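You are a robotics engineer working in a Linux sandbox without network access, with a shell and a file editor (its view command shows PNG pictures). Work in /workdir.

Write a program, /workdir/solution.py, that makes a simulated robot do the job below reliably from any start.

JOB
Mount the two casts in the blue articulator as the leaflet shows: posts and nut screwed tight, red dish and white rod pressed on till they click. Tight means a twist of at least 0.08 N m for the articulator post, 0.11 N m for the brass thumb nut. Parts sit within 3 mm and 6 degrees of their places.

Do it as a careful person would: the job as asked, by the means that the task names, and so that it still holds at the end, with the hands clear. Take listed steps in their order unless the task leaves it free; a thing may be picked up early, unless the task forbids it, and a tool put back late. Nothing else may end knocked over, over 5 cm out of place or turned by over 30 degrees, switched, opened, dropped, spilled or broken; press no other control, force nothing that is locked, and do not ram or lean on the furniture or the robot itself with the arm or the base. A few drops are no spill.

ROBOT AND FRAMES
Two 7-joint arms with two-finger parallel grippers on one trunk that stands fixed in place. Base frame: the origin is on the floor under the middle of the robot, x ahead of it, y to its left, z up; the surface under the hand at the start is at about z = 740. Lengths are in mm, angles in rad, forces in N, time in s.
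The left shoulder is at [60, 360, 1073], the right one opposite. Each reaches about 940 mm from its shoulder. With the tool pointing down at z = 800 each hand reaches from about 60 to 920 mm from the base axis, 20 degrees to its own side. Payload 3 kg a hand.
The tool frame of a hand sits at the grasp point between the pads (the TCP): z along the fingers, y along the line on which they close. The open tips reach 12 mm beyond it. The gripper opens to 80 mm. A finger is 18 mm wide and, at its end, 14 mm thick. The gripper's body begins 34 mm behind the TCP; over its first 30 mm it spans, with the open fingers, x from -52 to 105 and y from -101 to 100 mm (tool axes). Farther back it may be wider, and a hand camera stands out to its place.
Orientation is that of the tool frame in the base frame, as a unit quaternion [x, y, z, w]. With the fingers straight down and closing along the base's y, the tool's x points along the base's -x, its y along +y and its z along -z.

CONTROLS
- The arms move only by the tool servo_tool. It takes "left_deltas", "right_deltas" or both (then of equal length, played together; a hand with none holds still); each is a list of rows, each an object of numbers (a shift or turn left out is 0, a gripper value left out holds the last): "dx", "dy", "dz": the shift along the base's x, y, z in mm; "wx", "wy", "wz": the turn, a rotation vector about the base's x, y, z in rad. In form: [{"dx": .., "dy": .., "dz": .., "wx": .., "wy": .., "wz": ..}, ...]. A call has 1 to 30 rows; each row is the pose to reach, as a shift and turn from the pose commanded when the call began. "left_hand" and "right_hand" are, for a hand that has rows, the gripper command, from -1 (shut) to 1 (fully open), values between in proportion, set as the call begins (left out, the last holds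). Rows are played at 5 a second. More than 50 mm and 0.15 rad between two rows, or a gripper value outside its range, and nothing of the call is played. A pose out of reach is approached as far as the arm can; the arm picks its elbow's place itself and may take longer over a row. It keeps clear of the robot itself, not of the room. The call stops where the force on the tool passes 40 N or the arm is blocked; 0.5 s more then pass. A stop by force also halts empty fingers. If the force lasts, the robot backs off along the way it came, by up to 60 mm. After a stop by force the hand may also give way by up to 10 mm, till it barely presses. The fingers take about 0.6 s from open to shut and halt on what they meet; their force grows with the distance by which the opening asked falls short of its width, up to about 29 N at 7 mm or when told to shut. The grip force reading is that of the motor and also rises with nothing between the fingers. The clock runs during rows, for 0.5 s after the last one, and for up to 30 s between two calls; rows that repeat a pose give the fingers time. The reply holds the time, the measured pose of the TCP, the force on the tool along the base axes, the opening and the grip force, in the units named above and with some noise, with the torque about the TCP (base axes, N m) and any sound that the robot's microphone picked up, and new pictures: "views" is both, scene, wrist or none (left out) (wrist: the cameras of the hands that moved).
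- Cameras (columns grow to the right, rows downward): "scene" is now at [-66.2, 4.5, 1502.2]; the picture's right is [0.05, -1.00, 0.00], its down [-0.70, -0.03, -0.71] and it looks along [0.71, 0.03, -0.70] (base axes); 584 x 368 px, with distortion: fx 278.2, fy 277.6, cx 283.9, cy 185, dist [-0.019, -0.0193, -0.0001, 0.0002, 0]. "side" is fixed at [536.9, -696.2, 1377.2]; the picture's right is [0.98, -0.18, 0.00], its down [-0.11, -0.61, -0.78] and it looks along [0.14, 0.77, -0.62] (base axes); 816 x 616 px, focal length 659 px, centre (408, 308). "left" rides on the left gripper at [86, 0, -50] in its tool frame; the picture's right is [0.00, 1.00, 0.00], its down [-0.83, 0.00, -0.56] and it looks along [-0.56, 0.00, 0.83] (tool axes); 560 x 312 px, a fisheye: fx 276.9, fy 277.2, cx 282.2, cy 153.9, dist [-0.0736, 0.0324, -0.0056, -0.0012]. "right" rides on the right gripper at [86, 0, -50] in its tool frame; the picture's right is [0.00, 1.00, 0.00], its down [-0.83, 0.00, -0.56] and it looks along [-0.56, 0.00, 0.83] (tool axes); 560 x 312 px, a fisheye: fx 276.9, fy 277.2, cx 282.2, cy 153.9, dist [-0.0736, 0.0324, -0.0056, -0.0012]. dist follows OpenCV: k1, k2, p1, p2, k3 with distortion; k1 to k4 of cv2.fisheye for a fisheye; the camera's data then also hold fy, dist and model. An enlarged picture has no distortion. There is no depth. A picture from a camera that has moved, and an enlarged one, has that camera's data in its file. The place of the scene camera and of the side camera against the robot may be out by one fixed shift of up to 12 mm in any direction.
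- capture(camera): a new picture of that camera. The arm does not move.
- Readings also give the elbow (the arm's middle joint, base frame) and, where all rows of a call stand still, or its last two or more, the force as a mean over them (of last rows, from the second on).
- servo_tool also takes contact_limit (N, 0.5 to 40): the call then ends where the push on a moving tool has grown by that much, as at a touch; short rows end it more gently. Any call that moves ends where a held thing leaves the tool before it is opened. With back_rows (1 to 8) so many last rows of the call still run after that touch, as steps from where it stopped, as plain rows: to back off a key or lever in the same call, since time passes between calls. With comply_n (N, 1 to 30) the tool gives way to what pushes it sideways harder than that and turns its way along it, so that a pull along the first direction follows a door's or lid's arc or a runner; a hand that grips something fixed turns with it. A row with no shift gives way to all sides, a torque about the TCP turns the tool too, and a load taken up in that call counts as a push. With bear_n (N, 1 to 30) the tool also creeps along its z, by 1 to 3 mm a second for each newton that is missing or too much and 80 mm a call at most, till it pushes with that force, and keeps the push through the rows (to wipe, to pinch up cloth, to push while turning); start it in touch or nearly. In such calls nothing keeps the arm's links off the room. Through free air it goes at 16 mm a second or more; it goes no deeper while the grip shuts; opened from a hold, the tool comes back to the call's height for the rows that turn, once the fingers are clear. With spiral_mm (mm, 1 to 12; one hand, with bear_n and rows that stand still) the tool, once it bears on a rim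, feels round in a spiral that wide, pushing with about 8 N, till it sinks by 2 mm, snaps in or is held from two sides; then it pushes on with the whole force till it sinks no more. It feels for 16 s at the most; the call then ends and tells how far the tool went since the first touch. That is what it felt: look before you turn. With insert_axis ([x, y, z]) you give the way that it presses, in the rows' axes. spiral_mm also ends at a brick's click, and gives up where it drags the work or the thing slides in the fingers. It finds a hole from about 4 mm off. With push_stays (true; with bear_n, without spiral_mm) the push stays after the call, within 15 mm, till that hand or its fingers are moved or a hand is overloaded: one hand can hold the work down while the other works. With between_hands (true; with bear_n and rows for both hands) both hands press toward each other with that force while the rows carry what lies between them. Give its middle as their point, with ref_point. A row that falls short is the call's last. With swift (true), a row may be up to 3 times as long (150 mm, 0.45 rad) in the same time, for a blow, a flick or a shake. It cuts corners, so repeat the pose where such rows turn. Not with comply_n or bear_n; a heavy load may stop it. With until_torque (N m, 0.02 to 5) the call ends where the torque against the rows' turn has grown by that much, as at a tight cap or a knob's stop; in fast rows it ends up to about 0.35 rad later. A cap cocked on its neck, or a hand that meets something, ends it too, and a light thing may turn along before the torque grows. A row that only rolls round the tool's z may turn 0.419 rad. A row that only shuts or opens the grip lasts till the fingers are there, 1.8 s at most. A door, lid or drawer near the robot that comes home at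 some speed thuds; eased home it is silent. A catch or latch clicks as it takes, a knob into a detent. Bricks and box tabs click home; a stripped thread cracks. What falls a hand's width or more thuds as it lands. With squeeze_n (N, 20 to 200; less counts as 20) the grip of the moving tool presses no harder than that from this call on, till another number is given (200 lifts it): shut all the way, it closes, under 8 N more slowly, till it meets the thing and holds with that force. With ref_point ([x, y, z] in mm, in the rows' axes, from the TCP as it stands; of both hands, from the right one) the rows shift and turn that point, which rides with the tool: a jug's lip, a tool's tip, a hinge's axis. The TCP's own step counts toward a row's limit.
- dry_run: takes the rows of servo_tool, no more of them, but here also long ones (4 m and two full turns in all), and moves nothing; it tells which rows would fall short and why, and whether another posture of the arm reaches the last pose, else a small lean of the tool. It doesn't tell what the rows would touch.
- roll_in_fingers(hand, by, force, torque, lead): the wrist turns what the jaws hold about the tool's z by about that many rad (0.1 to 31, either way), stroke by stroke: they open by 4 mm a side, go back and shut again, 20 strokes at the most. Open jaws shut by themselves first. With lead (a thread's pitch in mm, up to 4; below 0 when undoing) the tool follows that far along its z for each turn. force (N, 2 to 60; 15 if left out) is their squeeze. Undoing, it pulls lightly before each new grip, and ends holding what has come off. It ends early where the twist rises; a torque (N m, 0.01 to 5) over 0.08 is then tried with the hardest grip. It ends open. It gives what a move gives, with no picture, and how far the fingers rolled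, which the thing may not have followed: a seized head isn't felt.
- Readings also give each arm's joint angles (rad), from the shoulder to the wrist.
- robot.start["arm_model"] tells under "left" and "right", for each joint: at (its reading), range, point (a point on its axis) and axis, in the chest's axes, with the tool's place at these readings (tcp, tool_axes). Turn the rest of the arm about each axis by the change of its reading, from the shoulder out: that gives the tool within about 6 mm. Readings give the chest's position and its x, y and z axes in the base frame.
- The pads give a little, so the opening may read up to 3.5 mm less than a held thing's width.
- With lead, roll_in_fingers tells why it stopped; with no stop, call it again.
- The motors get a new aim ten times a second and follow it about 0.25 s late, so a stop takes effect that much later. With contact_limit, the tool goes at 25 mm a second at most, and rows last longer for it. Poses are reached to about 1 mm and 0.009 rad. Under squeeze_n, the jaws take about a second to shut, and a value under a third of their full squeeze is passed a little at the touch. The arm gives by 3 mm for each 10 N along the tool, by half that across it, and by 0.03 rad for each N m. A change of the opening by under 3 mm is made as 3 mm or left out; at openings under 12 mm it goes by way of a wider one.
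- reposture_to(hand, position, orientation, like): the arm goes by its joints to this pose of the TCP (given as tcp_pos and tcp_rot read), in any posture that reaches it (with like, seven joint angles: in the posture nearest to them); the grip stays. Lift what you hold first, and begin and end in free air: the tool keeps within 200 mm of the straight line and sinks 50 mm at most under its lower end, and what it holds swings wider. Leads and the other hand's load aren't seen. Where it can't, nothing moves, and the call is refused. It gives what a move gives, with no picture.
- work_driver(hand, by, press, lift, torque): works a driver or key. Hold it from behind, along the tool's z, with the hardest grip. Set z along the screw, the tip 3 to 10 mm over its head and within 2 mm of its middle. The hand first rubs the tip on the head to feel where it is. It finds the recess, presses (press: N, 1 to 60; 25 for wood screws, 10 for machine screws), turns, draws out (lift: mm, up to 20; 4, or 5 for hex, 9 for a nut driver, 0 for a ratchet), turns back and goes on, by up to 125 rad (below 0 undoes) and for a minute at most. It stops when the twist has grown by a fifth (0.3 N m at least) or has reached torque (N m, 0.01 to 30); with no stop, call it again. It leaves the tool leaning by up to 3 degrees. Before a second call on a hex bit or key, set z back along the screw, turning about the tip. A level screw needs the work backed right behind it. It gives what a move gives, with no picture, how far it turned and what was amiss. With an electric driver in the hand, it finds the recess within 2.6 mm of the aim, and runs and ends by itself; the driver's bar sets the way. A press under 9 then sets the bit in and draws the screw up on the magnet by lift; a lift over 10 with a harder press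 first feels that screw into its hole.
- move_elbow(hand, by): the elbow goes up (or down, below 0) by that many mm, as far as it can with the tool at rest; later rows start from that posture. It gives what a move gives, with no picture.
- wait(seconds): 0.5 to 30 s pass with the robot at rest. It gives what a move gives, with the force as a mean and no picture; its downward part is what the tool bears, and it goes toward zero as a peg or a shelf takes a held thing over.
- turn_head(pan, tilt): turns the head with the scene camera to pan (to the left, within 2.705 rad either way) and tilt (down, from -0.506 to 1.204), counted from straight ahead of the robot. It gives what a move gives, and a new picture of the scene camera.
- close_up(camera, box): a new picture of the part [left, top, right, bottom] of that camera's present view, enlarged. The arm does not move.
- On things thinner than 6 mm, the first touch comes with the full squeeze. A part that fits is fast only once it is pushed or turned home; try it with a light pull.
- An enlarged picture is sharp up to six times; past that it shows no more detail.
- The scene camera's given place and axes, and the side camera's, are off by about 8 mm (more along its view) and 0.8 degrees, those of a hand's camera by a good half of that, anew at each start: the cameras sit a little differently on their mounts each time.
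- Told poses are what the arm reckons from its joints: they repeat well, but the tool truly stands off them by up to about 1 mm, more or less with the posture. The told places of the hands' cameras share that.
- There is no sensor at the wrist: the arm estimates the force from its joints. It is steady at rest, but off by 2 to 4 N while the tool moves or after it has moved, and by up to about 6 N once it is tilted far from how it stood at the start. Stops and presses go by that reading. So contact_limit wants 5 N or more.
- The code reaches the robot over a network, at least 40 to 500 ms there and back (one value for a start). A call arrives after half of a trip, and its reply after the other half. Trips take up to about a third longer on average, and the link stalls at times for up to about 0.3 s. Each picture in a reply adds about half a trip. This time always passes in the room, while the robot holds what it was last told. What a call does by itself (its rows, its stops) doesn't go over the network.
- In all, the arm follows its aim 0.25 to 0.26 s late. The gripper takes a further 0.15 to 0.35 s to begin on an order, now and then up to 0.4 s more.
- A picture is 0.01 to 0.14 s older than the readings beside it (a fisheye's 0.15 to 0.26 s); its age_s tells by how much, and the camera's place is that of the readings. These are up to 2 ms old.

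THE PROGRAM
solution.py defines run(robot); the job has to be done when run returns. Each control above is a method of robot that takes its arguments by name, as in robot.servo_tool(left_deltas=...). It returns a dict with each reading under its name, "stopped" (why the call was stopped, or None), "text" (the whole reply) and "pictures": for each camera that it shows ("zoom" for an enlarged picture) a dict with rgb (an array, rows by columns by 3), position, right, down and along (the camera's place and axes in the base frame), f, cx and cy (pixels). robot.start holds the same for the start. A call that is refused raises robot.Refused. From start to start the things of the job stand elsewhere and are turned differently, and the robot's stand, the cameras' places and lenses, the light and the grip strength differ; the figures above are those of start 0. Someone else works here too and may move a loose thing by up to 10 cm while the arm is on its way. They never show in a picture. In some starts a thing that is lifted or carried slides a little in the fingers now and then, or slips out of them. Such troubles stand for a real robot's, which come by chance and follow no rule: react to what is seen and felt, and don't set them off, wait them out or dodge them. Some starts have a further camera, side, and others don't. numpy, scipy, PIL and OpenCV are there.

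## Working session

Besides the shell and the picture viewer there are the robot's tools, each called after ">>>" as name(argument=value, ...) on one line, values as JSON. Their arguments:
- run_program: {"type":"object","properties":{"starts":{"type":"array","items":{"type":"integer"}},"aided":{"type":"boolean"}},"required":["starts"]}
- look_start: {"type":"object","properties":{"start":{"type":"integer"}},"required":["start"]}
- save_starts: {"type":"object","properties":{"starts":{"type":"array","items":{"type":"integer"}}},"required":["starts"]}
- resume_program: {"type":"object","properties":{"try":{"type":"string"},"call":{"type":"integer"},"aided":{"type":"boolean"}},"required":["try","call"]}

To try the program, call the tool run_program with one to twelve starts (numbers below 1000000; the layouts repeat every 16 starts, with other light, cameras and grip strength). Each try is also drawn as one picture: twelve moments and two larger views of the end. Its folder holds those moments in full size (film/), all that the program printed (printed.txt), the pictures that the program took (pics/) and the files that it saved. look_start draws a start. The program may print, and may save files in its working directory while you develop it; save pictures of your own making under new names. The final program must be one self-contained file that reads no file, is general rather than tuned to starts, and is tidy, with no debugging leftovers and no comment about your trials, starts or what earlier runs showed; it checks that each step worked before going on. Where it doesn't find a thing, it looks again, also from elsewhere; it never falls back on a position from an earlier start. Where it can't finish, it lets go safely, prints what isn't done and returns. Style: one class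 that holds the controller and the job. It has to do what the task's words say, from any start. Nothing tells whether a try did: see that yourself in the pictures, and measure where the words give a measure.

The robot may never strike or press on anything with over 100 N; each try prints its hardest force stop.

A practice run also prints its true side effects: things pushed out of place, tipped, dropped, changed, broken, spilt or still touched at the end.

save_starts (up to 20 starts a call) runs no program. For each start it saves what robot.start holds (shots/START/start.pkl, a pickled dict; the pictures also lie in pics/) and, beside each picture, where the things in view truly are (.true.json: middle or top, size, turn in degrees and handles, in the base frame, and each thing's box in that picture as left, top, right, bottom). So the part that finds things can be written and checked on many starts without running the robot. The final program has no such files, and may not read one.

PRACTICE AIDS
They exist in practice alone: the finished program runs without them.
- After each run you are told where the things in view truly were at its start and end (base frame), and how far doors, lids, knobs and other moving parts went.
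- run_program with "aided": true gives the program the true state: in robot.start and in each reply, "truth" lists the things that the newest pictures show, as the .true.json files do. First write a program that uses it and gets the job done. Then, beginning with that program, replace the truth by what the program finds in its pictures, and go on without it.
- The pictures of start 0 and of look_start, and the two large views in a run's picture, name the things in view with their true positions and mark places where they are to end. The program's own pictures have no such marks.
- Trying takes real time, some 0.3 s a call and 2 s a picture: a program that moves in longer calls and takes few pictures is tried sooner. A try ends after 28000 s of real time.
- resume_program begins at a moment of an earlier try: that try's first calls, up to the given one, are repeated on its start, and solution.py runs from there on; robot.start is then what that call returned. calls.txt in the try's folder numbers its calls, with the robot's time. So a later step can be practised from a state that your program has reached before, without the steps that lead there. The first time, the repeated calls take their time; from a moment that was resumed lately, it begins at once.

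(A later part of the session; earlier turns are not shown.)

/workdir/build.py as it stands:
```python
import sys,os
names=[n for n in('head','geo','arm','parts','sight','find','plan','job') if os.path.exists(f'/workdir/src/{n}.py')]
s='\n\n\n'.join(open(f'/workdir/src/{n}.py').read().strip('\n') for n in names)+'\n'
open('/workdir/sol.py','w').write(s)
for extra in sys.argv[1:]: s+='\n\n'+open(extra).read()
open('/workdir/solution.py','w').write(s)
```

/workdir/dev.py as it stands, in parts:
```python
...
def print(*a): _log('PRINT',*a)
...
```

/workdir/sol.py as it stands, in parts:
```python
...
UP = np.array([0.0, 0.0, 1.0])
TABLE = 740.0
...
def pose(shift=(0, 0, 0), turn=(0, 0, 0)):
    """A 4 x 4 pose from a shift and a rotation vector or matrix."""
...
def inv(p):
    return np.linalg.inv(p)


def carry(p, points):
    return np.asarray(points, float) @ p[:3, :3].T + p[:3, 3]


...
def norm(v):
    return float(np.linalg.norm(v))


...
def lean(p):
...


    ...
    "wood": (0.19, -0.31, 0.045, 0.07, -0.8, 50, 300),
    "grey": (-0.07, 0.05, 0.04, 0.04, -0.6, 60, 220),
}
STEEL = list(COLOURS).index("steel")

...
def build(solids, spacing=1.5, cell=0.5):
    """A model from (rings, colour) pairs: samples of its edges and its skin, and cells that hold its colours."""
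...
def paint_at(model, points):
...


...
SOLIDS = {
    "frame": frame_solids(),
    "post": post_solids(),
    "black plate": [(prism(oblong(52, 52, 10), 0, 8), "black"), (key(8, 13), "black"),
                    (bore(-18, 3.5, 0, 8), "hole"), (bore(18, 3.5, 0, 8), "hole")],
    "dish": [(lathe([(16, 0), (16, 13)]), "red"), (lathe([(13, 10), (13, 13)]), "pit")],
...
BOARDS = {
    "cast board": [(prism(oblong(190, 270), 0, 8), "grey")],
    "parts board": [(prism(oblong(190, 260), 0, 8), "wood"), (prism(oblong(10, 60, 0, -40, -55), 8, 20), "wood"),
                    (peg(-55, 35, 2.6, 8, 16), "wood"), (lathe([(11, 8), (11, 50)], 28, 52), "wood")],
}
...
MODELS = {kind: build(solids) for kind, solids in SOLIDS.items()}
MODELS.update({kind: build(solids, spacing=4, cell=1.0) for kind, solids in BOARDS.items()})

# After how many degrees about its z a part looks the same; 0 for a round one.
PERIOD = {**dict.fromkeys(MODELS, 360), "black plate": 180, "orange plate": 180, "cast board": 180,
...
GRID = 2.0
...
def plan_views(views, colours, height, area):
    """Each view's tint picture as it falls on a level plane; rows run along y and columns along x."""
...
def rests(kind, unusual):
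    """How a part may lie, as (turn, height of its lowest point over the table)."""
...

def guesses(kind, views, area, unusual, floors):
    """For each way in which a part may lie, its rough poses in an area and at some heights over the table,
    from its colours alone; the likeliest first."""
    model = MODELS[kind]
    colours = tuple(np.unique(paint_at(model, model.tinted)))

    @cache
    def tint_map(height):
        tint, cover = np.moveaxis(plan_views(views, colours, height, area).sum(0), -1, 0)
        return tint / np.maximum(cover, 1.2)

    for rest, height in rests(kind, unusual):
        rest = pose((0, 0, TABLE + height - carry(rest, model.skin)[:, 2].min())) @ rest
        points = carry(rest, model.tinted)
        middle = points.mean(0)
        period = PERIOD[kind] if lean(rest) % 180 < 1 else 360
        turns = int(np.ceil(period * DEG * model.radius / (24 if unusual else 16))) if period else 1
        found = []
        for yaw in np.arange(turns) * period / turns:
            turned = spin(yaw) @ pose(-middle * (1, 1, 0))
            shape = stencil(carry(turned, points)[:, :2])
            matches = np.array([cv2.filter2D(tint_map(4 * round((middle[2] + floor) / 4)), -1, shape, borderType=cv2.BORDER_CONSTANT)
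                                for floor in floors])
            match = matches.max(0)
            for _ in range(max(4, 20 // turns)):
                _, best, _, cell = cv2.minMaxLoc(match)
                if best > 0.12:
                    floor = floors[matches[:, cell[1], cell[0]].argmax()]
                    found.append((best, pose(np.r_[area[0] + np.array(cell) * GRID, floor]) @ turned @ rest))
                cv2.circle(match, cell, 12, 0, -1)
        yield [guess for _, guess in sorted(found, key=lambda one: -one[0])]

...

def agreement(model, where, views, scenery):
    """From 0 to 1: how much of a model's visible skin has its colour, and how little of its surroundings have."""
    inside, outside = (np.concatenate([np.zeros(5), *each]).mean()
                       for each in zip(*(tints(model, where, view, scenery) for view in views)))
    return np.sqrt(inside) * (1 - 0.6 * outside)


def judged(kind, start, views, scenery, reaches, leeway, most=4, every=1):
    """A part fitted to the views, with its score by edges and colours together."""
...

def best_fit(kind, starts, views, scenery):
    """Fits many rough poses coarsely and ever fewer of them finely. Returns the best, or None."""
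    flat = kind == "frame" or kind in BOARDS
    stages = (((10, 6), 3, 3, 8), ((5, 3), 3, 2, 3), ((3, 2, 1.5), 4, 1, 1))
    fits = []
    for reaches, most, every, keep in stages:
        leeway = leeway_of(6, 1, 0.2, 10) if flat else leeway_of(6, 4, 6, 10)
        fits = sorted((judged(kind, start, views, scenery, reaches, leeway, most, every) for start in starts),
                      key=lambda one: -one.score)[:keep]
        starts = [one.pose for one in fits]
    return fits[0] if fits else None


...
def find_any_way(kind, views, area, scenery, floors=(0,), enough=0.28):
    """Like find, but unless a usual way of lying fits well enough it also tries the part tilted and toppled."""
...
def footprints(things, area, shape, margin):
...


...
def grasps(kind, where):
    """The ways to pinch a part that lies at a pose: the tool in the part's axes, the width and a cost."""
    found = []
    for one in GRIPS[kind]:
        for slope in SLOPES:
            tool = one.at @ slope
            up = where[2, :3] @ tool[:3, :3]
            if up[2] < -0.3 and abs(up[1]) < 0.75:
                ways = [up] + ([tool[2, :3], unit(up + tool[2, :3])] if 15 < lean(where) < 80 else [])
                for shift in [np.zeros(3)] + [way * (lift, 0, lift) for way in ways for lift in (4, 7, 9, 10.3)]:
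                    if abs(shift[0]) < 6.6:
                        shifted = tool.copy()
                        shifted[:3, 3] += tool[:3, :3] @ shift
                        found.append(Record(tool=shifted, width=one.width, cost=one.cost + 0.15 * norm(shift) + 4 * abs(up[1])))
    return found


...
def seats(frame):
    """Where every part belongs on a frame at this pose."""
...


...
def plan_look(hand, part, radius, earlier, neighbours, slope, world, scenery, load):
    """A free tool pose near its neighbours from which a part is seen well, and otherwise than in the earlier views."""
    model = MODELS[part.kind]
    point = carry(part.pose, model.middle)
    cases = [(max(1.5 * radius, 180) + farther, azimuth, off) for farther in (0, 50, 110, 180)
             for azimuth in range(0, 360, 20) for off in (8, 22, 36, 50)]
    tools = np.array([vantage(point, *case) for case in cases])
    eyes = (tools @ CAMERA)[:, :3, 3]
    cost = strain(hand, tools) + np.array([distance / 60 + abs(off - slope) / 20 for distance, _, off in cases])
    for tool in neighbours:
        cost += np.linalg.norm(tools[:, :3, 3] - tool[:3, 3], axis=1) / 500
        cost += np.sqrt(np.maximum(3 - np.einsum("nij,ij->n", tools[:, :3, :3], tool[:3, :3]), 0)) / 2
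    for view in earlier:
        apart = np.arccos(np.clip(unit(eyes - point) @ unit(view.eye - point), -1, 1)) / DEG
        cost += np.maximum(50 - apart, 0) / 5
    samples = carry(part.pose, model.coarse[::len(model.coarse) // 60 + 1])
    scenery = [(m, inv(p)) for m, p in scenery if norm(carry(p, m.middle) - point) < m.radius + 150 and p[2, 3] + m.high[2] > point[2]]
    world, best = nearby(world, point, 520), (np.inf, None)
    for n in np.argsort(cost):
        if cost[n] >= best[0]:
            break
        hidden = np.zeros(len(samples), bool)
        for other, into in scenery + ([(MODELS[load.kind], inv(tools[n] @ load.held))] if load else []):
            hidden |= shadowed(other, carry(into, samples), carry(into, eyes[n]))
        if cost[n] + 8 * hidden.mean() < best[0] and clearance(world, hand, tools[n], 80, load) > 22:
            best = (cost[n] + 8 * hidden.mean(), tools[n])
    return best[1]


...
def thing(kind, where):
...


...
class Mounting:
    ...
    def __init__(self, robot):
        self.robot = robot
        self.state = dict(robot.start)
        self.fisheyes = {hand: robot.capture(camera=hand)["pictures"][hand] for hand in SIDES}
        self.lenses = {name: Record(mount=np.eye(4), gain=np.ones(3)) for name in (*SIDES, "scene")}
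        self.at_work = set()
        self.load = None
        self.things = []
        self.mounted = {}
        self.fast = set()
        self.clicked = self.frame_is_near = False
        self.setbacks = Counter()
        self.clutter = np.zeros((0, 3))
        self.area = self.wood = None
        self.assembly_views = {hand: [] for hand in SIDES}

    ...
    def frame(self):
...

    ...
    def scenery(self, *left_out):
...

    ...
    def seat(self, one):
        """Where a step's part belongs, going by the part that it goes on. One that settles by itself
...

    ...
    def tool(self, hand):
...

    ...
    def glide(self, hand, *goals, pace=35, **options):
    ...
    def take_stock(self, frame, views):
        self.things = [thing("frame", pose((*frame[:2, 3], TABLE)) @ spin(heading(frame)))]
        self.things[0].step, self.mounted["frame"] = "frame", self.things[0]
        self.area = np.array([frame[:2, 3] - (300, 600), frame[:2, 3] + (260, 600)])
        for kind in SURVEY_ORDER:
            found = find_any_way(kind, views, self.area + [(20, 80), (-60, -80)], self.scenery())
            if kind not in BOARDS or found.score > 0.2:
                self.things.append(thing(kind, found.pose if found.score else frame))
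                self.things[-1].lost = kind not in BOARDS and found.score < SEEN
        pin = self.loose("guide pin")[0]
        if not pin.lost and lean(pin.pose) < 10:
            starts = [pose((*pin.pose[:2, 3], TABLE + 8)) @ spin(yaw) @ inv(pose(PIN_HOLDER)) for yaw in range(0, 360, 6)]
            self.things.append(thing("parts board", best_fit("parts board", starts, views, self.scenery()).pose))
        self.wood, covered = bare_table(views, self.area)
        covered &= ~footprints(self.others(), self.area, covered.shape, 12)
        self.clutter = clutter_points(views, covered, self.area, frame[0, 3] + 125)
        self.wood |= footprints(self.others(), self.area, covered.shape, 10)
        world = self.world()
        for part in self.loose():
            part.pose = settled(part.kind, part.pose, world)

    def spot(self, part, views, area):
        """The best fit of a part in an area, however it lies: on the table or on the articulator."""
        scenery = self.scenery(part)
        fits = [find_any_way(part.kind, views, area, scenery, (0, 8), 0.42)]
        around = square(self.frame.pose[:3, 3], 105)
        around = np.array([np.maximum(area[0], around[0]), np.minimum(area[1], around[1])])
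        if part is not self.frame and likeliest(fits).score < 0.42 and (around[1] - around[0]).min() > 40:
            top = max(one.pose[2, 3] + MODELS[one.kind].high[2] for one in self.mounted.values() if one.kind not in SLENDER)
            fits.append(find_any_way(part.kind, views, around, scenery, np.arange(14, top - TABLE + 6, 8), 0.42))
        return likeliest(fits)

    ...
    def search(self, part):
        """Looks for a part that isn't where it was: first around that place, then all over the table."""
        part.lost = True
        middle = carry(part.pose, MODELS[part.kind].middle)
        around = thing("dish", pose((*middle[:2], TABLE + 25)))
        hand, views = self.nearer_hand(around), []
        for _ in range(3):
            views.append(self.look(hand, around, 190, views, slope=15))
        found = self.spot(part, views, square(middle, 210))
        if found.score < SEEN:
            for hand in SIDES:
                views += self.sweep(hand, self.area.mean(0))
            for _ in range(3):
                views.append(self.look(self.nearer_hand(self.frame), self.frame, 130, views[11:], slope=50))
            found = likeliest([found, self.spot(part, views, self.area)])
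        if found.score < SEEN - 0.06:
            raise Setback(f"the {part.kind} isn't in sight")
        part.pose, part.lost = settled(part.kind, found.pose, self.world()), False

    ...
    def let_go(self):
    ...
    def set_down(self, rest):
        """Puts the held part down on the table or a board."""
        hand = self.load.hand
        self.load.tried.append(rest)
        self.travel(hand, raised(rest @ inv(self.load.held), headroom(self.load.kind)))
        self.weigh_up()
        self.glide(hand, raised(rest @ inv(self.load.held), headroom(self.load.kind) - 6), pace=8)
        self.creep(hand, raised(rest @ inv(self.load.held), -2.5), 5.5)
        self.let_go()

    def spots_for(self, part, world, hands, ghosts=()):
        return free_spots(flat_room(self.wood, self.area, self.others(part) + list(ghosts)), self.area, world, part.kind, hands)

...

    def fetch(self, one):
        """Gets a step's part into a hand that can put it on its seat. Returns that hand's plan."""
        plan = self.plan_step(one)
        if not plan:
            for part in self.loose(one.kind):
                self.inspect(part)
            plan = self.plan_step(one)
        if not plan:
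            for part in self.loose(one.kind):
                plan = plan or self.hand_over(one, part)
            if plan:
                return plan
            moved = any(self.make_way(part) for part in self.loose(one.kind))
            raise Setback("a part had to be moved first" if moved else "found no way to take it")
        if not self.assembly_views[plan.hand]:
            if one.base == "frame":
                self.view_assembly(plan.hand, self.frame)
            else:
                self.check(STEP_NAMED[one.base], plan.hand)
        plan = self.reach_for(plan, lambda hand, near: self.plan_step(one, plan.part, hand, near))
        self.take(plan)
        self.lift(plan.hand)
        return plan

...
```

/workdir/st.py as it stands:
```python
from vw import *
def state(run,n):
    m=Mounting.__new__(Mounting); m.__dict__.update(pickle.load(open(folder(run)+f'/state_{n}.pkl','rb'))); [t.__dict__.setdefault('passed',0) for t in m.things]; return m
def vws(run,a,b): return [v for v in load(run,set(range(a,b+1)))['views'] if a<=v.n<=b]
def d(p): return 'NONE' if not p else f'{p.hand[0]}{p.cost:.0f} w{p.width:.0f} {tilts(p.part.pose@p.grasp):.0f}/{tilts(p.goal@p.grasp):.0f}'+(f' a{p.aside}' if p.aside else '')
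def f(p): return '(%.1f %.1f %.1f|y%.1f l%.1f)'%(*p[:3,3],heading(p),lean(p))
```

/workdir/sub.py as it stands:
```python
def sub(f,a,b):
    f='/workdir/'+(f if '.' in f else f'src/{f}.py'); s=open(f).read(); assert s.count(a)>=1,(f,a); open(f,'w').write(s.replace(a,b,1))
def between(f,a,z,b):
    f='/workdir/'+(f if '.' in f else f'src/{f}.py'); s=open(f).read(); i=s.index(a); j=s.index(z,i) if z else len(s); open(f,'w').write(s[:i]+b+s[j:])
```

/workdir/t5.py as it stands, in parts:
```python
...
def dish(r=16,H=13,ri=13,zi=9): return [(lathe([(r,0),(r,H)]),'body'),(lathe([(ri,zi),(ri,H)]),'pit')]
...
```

View /workdir/m.png

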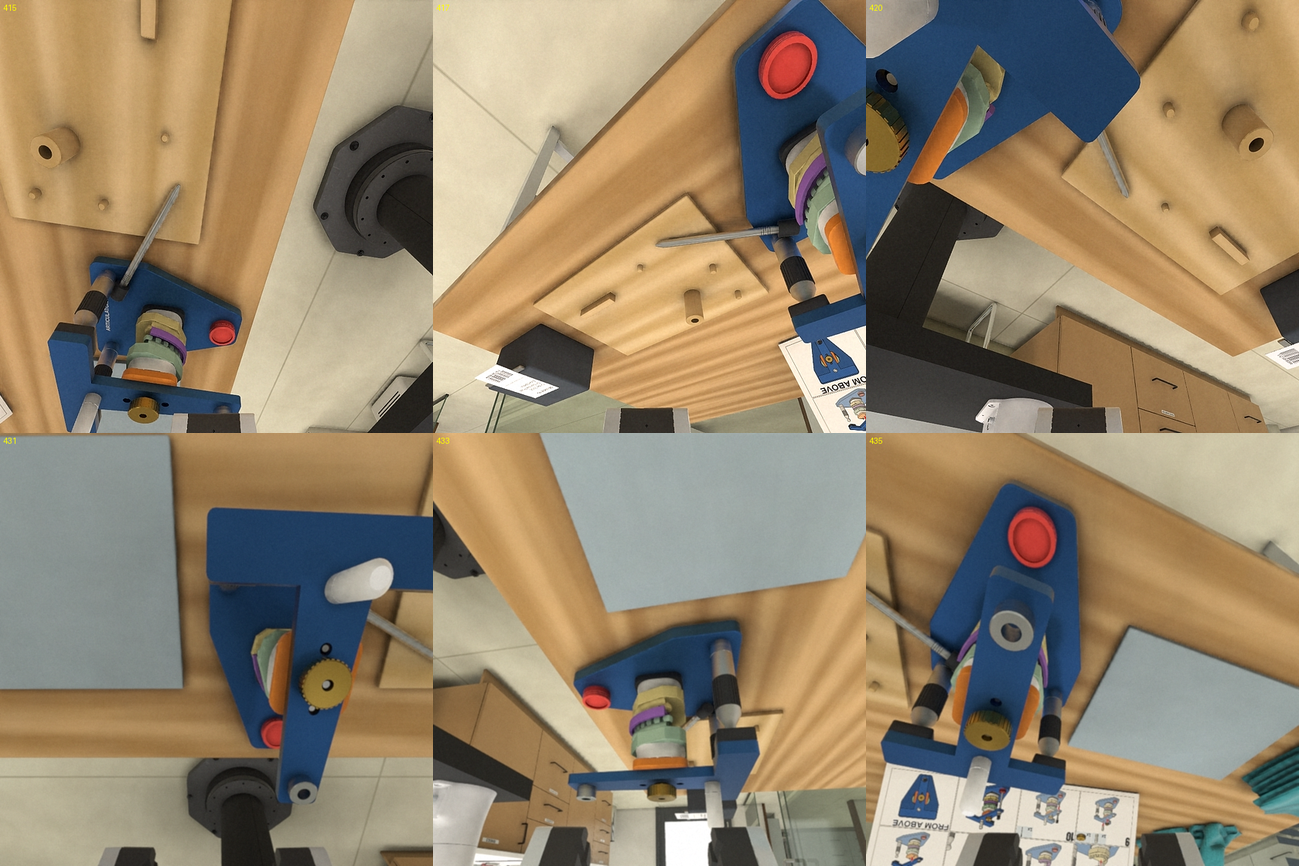

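```bash
cd /workdir && cp -r src src_v2 && cat > e9.py <<'E'
from sub import *
sub('geo','''    "grey": (-0.07, 0.05, 0.04, 0.04, -0.6, 60, 220),
''','''    "grey": (-0.07, 0.05, 0.04, 0.04, -0.6, 60, 220),
    "silver": (0.02, -0.04, 0.05, 0.07, -0.6, 80, 175),
''')
sub('parts','''MODELS.update({kind: build(solids, spacing=4, cell=1.0) for kind, solids in BOARDS.items()})
''','''MODELS.update({kind: build(solids, spacing=4, cell=1.0) for kind, solids in BOARDS.items()})
LYING_PIN = build([(rings, role.replace("steel", "silver")) for rings, role in SOLIDS["guide pin"]])
''')
between('find','def guesses(','    for rest, height in rests','''def appearance(kind, where):
    """The model by whose colours to know a part; the guide pin's shaft mirrors the table until it lies."""
    return LYING_PIN if kind == "guide pin" and abs(lean(where) - 90) < 40 else MODELS[kind]


def guesses(kind, views, area, unusual, floors):
    """For each way in which a part may lie, its rough poses in an area and at some heights over the table,
    from its colours alone; the likeliest first."""
    @cache
    def tint_map(colours, height):
        tint, cover = np.moveaxis(plan_views(views, colours, height, area).sum(0), -1, 0)
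        return tint / np.maximum(cover, 1.2)

''')
sub('find','''    for rest, height in rests(kind, unusual):
''','''    for rest, height in rests(kind, unusual):
        model = appearance(kind, rest)
        colours = tuple(np.unique(paint_at(model, model.tinted)))
''')
sub('find','''            matches = np.array([cv2.filter2D(tint_map(4 * round((middle[2] + floor) / 4)), -1, shape, borderType=cv2.BORDER_CONSTANT)
                                for floor in floors])
''','''            maps = [tint_map(colours, 4 * round((middle[2] + floor) / 4)) for floor in floors]
            matches = np.array([cv2.filter2D(each, -1, shape, borderType=cv2.BORDER_CONSTANT) for each in maps])
''')
sub('find','agreement(model, where, views, scenery)\n    return Record','agreement(appearance(kind, where), where, views, scenery)\n    return Record')
sub('find','''def best_fit(''','''def supported(model, where, scenery):
    """Whether a part's middle is over the places at which it nearly touches the table or the scenery."""
    points = carry(where, model.coarse) - 6 * UP
    middle, touching = points.mean(0), points[:, 2] < TABLE
    for other, place in scenery:
        if norm(carry(place, other.middle) - middle) < other.radius + model.radius:
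            touching |= paint_at(other, carry(inv(place) , points)) > 0
    return touching.any() and cv2.pointPolygonTest(cv2.convexHull(np.float32(points[touching, :2])), middle[:2], True) > -12


def best_fit('''.replace('inv(place) ,','inv(place),'))
sub('find','''        fits = sorted((judged(kind, start, views, scenery, reaches, leeway, most, every) for start in starts),
                      key=lambda one: -one.score)[:keep]
''','''        fits = [judged(kind, start, views, scenery, reaches, leeway, most, every) for start in starts]
        for one in fits:
            one.score *= 1 if flat or supported(MODELS[kind], one.pose, scenery) else 0.6
        fits = sorted(fits, key=lambda one: -one.score)[:keep]
''')
E
python e9.py && python build.py && python t36.py
```

```text
[415, 417, 420, 424, 426, 428, 429, 431, 433, 435, 438, 440, 442, 443, 445, 447, 449, 452, 454, 456, 458, 461, 463, 465, 467, 469, 471, 473, 475, 477, 479, 480, 482, 484, 486, 488, 490, 492, 493, 497, 501, 503, 505, 508, 510, 512, 514, 517, 519, 521, 523, 525, 527, 529, 532, 534, 536, 537, 539, 542, 545, 549, 551, 553, 554, 556, 557, 559, 567, 577, 579, 582, 589, 591] (630.9 -133.1 749.8|y-113.3 l82.9)
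[415, 417, 420] 0.45 (631.0 -133.3 750.6|y64.3 l83.2) err 0 true 0.55/0.45 3s
[431, 433, 435] 0.32 (678.8 -34.5 766.2|y-119.0 l94.8) err 31 true 0.39/0.31 8s
[445, 447, 449] 0.47 (631.4 -133.9 751.8|y65.1 l83.1) err 2 true 0.58/0.48 3s
[482, 484, 486] 0.52 (631.5 -133.0 753.2|y65.0 l83.3) err 3 true 0.62/0.53 2s
[501, 503] 0.24 (540.3 41.2 1009.9|y-99.5 l168.5) err 236 true 0.58/0.45 7s
[539, 542, 545] 0.19 (615.8 49.2 897.2|y-59.7 l177.0) err 142 true 0.32/0.15 7s
```

```bash
cd /workdir && python vw.py 21:46 501-505 539-545 -p
```

```text
6
```

View /workdir/m.png

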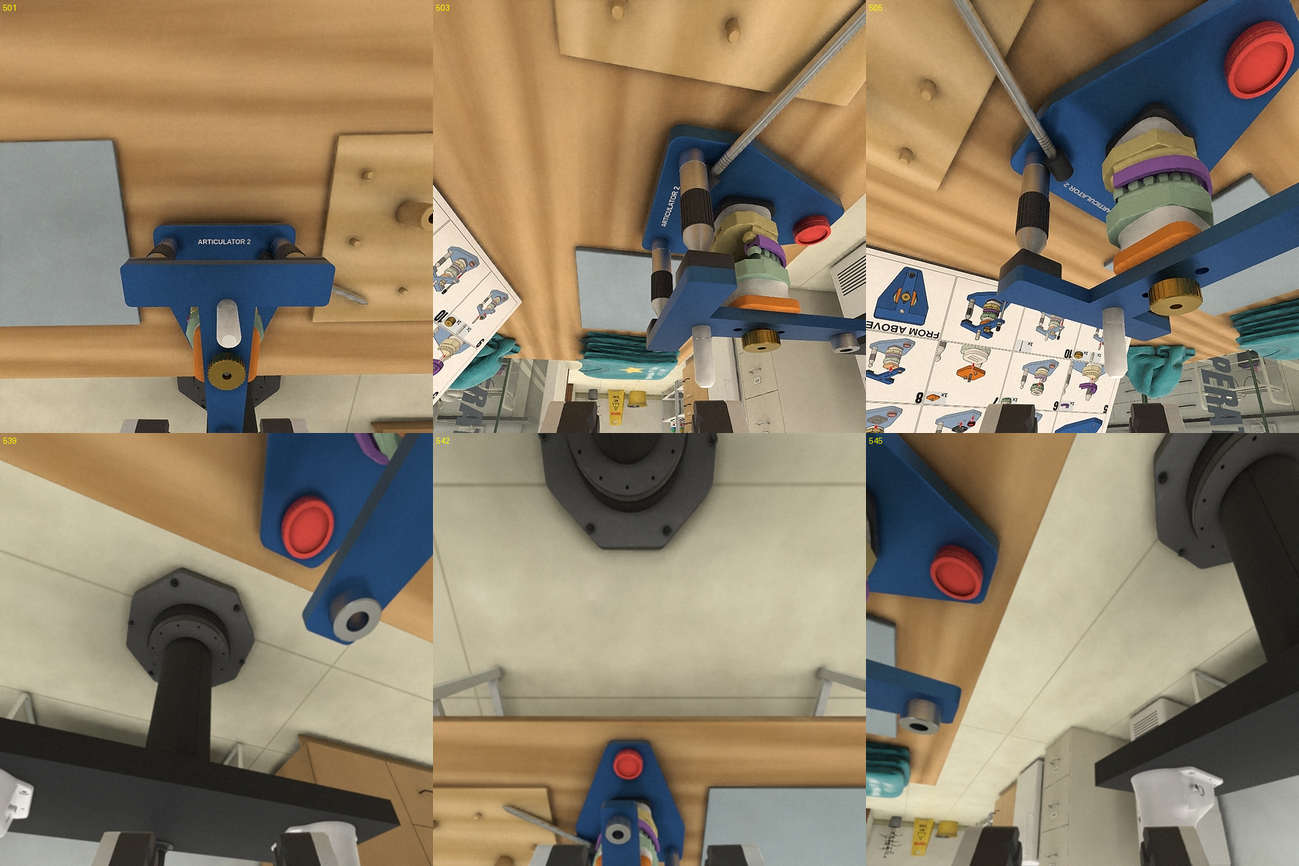

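```bash
cd /workdir && cat > e10.py <<'E'
from sub import *
sub('plan','cost += np.maximum(50 - apart, 0) / 5','cost += np.maximum(min(50, 22 + slope) - apart, 0) / 5')
sub('plan','''                        found.append(Record(tool=shifted, width=one.width, cost=one.cost + 0.15 * norm(shift) + 4 * abs(up[1])))
''','''                        cost = one.cost + 0.15 * norm(shift) + 3 * (norm(shift) > 10) + 4 * abs(up[1])
                        found.append(Record(tool=shifted, width=one.width, cost=cost))
''')
sub('job','''        self.area = self.wood = None
''','''        self.area = self.wood = self.table_edge = None
''')
sub('job','''        covered &= ~footprints(''','''        self.table_edge = self.area[0, 0] + GRID * np.median(self.wood[self.wood.any(1)].argmax(1))
        covered &= ~footprints(''')
sub('job','''        scenery = self.scenery(part)
        fits = [find_any_way(''','''        scenery, area = self.scenery(part), np.maximum(area, [(self.table_edge - 40, -np.inf), (self.table_edge + 40, -np.inf)])
        fits = [find_any_way(''')
sub('job','''        around = thing("dish", pose((*middle[:2], TABLE + 25)))
''','''        middle[0] = max(middle[0], self.table_edge + 100)
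        around = thing("dish", pose((*middle[:2], TABLE + 25)))
''')
sub('job','''        self.let_go()
        if one.depth > 30:
            plan.part.pose = self.seat(one)
''','''        if one.kind == "guide pin" and self.tool(plan.hand)[2, 3] < goal[2, 3] + 6:
            self.straighten(one, plan.hand)
        self.let_go()
        if one.kind == "guide pin":
            plan.part.pose = self.seat(one)
''')
sub('job','''    def fetch(self, one):''','''    def straighten(self, one, hand):
        """With the guide pin held in its bush, brings the bow's nose back over the middle of the dish."""
        across = self.frame.pose[:3, 1]
        off = (seats(self.frame.pose)[one.name] - self.seat(one))[:3, 3] @ across
        if abs(off) > 0.8:
            self.glide(hand, pose(across * np.clip(1.2 * off, -3.5, 3.5) + UP) @ self.tool(hand), pace=1)

    def fetch(self, one):''')
E
python e10.py && python build.py dev.py
python - <<'E'
import pickle,glob
from st import *
for s in (24,25,26,32,35,37,45,46):
    m=state(f'21:{s}',sorted(int(x.split('_')[-1][:-4]) for x in glob.glob(f'runs/021_start{s}/state_*'))[0])
    w=m.wood; e=m.area[0,0]+GRID*w[w.any(1)].argmax(1)
    print(s,np.percentile(e,[5,25,50,75,95]),m.frame.pose[:2,3].round(), sorted(int(x.split('_')[-1][:-4]) for x in glob.glob(f'runs/021_start{s}/state_*'))[-3:])
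E
grep -n "carry_out guide\|place guide" runs/021_start26/log.txt runs/021_start45/log.txt
```

```text
24 [520.97126098 520.97126098 520.97126098 522.97126098 522.97126098] [733.  71.] [278, 315, 339]
25 [522.05386861 522.05386861 522.05386861 526.05386861 528.05386861] [750.  31.] [318, 357, 381]
26 [521.4699069 521.4699069 525.4699069 547.4699069 549.4699069] [749.  80.] [354, 377, 393]
32 [526.57764344 528.57764344 528.57764344 530.57764344 530.57764344] [751.  30.] [298, 336, 358]
35 [571.8279843 571.8279843 571.8279843 571.8279843 573.8279843] [792.  70.] [454, 480, 509]
37 [522.09967198 522.09967198 522.09967198 522.09967198 522.09967198] [750. -19.] [329, 354, 382]
45 [523.26921402 523.26921402 523.26921402 523.26921402 523.26921402] [711.  20.] [352, 378, 404]
46 [522.1840869 522.1840869 524.1840869 534.1840869 534.1840869] [742.  28.] [486, 497, 545]
runs/021_start26/log.txt:272:  1235 #377 place guide pin
runs/021_start26/log.txt:285:  1279 #393 place guide pin
runs/021_start45/log.txt:292:  1190 #404 place guide pin
```

```bash
cd /workdir && python build.py && awk 'length>120{print FILENAME":"FNR": "length}' src/*.py | wc -l && awk 'length>120{print FILENAME":"FNR":"$0}' src/*.py; python - <<'E'
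import ast,re,collections
s=open('/workdir/sol.py').read(); t=ast.parse(s)
names=[n.name for n in ast.walk(t) if isinstance(n,(ast.FunctionDef,ast.ClassDef))]
for n in t.body:
    if isinstance(n,ast.Assign): names+=[x.id for tt in n.targets for x in ast.walk(tt) if isinstance(x,ast.Name)]
print('unused',[n for n in names if len(re.findall(r'\b'+n+r'\b',s))<2])
for fn in ast.walk(t):
    if isinstance(fn,ast.FunctionDef):
        st={x.id for x in ast.walk(fn) if isinstance(x,ast.Name) and isinstance(x.ctx,ast.Store)}|{a.arg for a in fn.args.args}
        ld={x.id for x in ast.walk(fn) if isinstance(x,ast.Name) and isinstance(x.ctx,ast.Load)}
        if st-ld-{'_','self'}: print(fn.name,st-ld-{'_','self'})
top=set(names[len([n for n in ast.walk(t) if isinstance(n,(ast.FunctionDef,ast.ClassDef))]):])|{n.name for n in t.body if isinstance(n,ast.FunctionDef)}
for fn in ast.walk(t):
    if isinstance(fn,ast.FunctionDef):
        st={x.id for x in ast.walk(fn) if isinstance(x,ast.Name) and isinstance(x.ctx,ast.Store)}|{a.arg for a in fn.args.args}
        if st&top: print('shadow',fn.name,st&top)
E
```

```text
59
src/arm.py:26:        dip = np.arccos(np.clip((span ** 2 + FOREARM ** 2 - UPPER_ARM ** 2) / (2 * span * FOREARM), -1, 1)) + FOREARM_DIP
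src/arm.py:89:    return [(np.array([level(oblong(18, far - near, 0, 0, (near + far) / 2), z) for z, near, far in sections]), "black")]
src/find.py:14:        view.cache.update(colours=colours, tint=np.dstack([np.max([likeness(rgb, c) for c in colours], axis=0) * clear, clear]))
src/find.py:52:    tilts = (20, 45, 70, 110, 180) if kind in SLENDER else (8, 25, 50, 180) if kind == "bow" else (20, 42, 65, 90, 145, 180)
src/find.py:143:    return touching.any() and cv2.pointPolygonTest(cv2.convexHull(np.float32(points[touching, :2])), middle[:2], True) > -12
src/geo.py:77:# Per colour: the mean and spread of (log red / green, log blue / green), their correlation, and the range of brightness.
src/job.py:111:            rows = [dict(zip(ROW_KEYS, map(float, np.r_[p[:3, 3] - base[:3, 3], rotvec(p @ inv(base))]))) for p in chunk]
src/job.py:145:        """Moves through free air, by a way that keeps clear of all known things. Alone, it parks the other hand first."""
src/job.py:173:        self.note(self.robot.reposture_to(hand=hand, position=tool[:3, 3].tolist(), orientation=turn.tolist(), like=EASY_JOINTS))
src/job.py:278:            starts = [pose((*pin.pose[:2, 3], TABLE + 8)) @ spin(yaw) @ inv(pose(PIN_HOLDER)) for yaw in range(0, 360, 6)]
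src/job.py:291:        scenery, area = self.scenery(part), np.maximum(area, [(self.table_edge - 40, -np.inf), (self.table_edge + 40, -np.inf)])
src/job.py:296:            top = max(one.pose[2, 3] + MODELS[one.kind].high[2] for one in self.mounted.values() if one.kind not in SLENDER)
src/job.py:352:        """Fits the frame anew and takes all that is on it along. Returns how far it moved, or None if it isn't there."""
src/job.py:430:        self.load = Record(part=part, kind=part.kind, held=held, width=self.opening(hand), hand=hand, origin=part.pose, tried=[])
src/job.py:451:        slides = [(0, 0), (8, 0), (16, 0), (24, 0), (32, 0)] + [(slide, turn) for slide in (0, 8) for turn in (14, -14, 28, -28, 45, -45)]
src/job.py:483:        return free_spots(flat_room(self.wood, self.area, self.others(part) + list(ghosts)), self.area, world, part.kind, hands)
src/job.py:490:        first = plan_relay(part, seats(self.frame.pose)[one.name], self.world(), after, surroundings(later, self.clutter),
src/job.py:493:            plan = self.reach_for(first, lambda hand, near: plan_carry(part, first.goals, self.world(), after, (hand,), near=near))
src/job.py:512:            self.travel(plan.then.hand, plan.goal @ plan.then.grasp @ pose((0, 0, -APART)), plan.then.opening, alone=False)
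src/job.py:551:        neighbours = sorted((other for other in self.loose() if other is not part and distance(other) < 160), key=distance)
src/job.py:574:        room = ndimage.binary_erosion(self.wood, iterations=6) & ~footprints(self.others(*assembly), self.area, self.wood.shape, 5)
src/job.py:594:                            (hand,) if hand else tuple(SIDES), near=near) for each in ([part] if part else self.loose(one.kind))]
src/job.py:620:            if not np.isfinite(strain(hand, better) + hazard(self.world(), hand, raised(better, 1), self.load.width + 9)):
src/job.py:707:        self.mount(one, plan.part, plan.hand, [self.shoot(plan.hand, carry(plan.part.pose, MODELS[one.kind].middle), 110)])
src/job.py:718:        return norm((carry(off, middle) - middle)[:2]) < 2.9 and -4 < off[2, 3] < highest and lean(off) < 5.5 and abs(askew) < 5
src/job.py:731:                part.pose = found.pose @ spin((wrap(heading(off), PERIOD[one.kind]) if PERIOD[one.kind] else 0) - heading(off))
src/job.py:746:        tool = upright_tool(hand, np.r_[(seat + middle)[:2] / 2, seat[2] + height + np.clip(part.pose[2, 3] - seat[2], 0, 6)])
src/job.py:769:        _, hand, roll = min((float(strain(hand, upright_tool(hand, top, roll))) + hazard(world, hand, upright_tool(hand, top, roll), 0),
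src/job.py:800:            self.set_down(plan_rest(load, self.tool(load.hand), world, self.spots_for(load.part, world, [load.hand]), places))
src/job.py:823:        print("Not done: " + ", ".join(one.name for one in self.undone()) if self.undone() else "The casts are mounted.")
src/parts.py:38:        tooth = lathe([(0.85 * r, 36.2), (r, 38), (r, 40.1), (0.64 * r, 42.7)], *arch(np.array([0.18 * place]), 0)[0], 12)
src/parts.py:78:    "orange plate": [(key(5, 0), "orange"), (prism(oblong(52, 52, 10), 5, 13), "orange"), (peg(0, 0, 3, 13, 34), "steel"),
src/parts.py:81:    "nut": [(lathe([(7, 0), (7, 3.5)]), "brass"), (lathe([(13.6, 3.5), (13.6, 13.2), (12.9, 14)]), "brass"), (bore(0, 3.3, 0, 14), "hole")],
src/parts.py:103:    return [Record(at=pose(point) @ spin(bearing + half), width=width, cost=cost) for bearing in bearings for half in (0, 180)]
src/parts.py:127:    return grip((0, 0, z), [0], 52.4, cost) + grip((0, 0, z), [90], 48.4, cost + 0.3) + grip((0, 0, z), [45, 135], 56.5, cost + 5)
src/parts.py:159:    return Record(name=name, kind=kind, base=base, place=pose(place), depth=depth, proud=proud, twist=twist, click=click)
src/plan.py:5:SLOPES = [pitch(half + slope) @ DOWN for half in (0, 180) for slope in (0, 10, -10, 22, -22, 35, -35, 46, -46, 57, -57, 68, -68, 80, -80, 90)]
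src/plan.py:65:        world.hazards[case] = np.inf if touching else (3 / gaps - 3 / 12).sum() + 8 / gaps[6:].min() - 8 / 12 + 1 / over.min()
src/plan.py:190:    low, tall = (cKDTree(np.r_[world.points[world.points[:, 2] > bottom + height], [middle + 999]]) for height in (2.5, 35))
src/plan.py:199:            found.append((min(gap, 30) + min(tall.query(end + 35 * UP)[0], 120) - 0.25 * length - 0.1 * abs(end[0] - 700), way, length))
src/plan.py:204:    """How the shut fingers can push a part, best to where it can be taken: a hand and its poses at both ends, or None."""
src/plan.py:219:            start = pose(np.r_[(rear - front)[:2], max(points[:, 2].min() + 2.5, middle[2] - 4) - corners[:, 2].min()]) @ turn
src/plan.py:242:    merit = elbow_room + 2 * np.minimum(space, 70) - 0.4 * np.abs(reach.min(0) - 650) - 0.15 * np.maximum(reach.max(0) - 760, 0)
src/plan.py:322:                     and np.isfinite(strain(taker, tool @ pose((0, 0, -APART)))) and clearance(world, taker, tool, 80) > 18]
src/plan.py:324:                other = surroundings([], np.r_[hand_cloud(then.grasp, then.opening), hand_cloud(then.grasp, then.width)])
src/plan.py:328:                if plan and clearance(world, giver, plan.goal @ plan.grasp, 80, Record(kind=part.kind, held=inv(plan.grasp))) > 15:
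src/plan.py:355:    gap = min(box_gaps(world, pose(point) @ spin(turn) @ DOWN, hand_boxes(width + 10)[6:])[0].min() for turn in range(0, 360, 10))
src/plan.py:360:    """How far to draw the frame toward its front, within a mask of an area, so that the hands can screw the parts on."""
src/plan.py:400:    scenery = [(m, inv(p)) for m, p in scenery if norm(carry(p, m.middle) - point) < m.radius + 150 and p[2, 3] + m.high[2] > point[2]]
src/plan.py:434:        cost = path[:, 2, 3].mean() + 0.12 * norm(way) * abs(bulge) + 1.5 * toward_edge.mean() + strain(hand, path).max()
src/sight.py:11:                  told=told_pose(picture), eye=np.array(picture["position"]), lens=lens, opening=opening, carried=[], cache={})
src/sight.py:45:    return view.carried + [(PALM, tool)] + [(FINGER, tool @ spin(turn) @ pose((0, view.opening / 2, 0))) for turn in (0, 180)]
src/sight.py:72:    distance = (a * a + b * b - 2 * link * a * b) / (1 - link * link) + ((value - np.clip(value, dark, bright)) / 12) ** 2
src/sight.py:94:    strip = sample(view, line[:, None] + unit(tangent)[:, None, None] * stride * np.array([-1, 0, 1])[:, None, None], stride)
src/sight.py:99:    offset = steps[2:-2] + stride * np.clip(0.5 * (before - after) / np.minimum(before - 2 * peak + after, -1e-3), -0.5, 0.5)
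src/sight.py:104:        strength *= 0.1 + np.maximum(match[:, :-4], match[:, 1:-3]) * (0.9 - 0.3 * match[:, 4:] * (colour[keep, None] > STEEL))
src/sight.py:143:    offset, strength = (np.concatenate([np.pad(getattr(f, name), ((0, 0), (0, width - f.offset.shape[1]))) for f in finds])
src/sight.py:154:        weight = share * total / (total + 0.15) * np.minimum(total + 0.3, 1) / np.maximum(0.12 * reach, finest[:, 0]) ** 2
src/sight.py:184:    """Finds how a camera sits on its hand from pictures of the frame and of the fingers. Returns the frame and a score."""
unused ['cast_rays', '__init__']
shadow nudge {'step'}
shadow best_step {'step'}
shadow fit {'step'}
shadow calibrate {'step'}
shadow rests {'tilts'}
shadow footprints {'thing'}
shadow flat_room {'thing'}
shadow surroundings {'thing'}
shadow plan_rest {'rests'}
shadow plan_look {'apart'}
```

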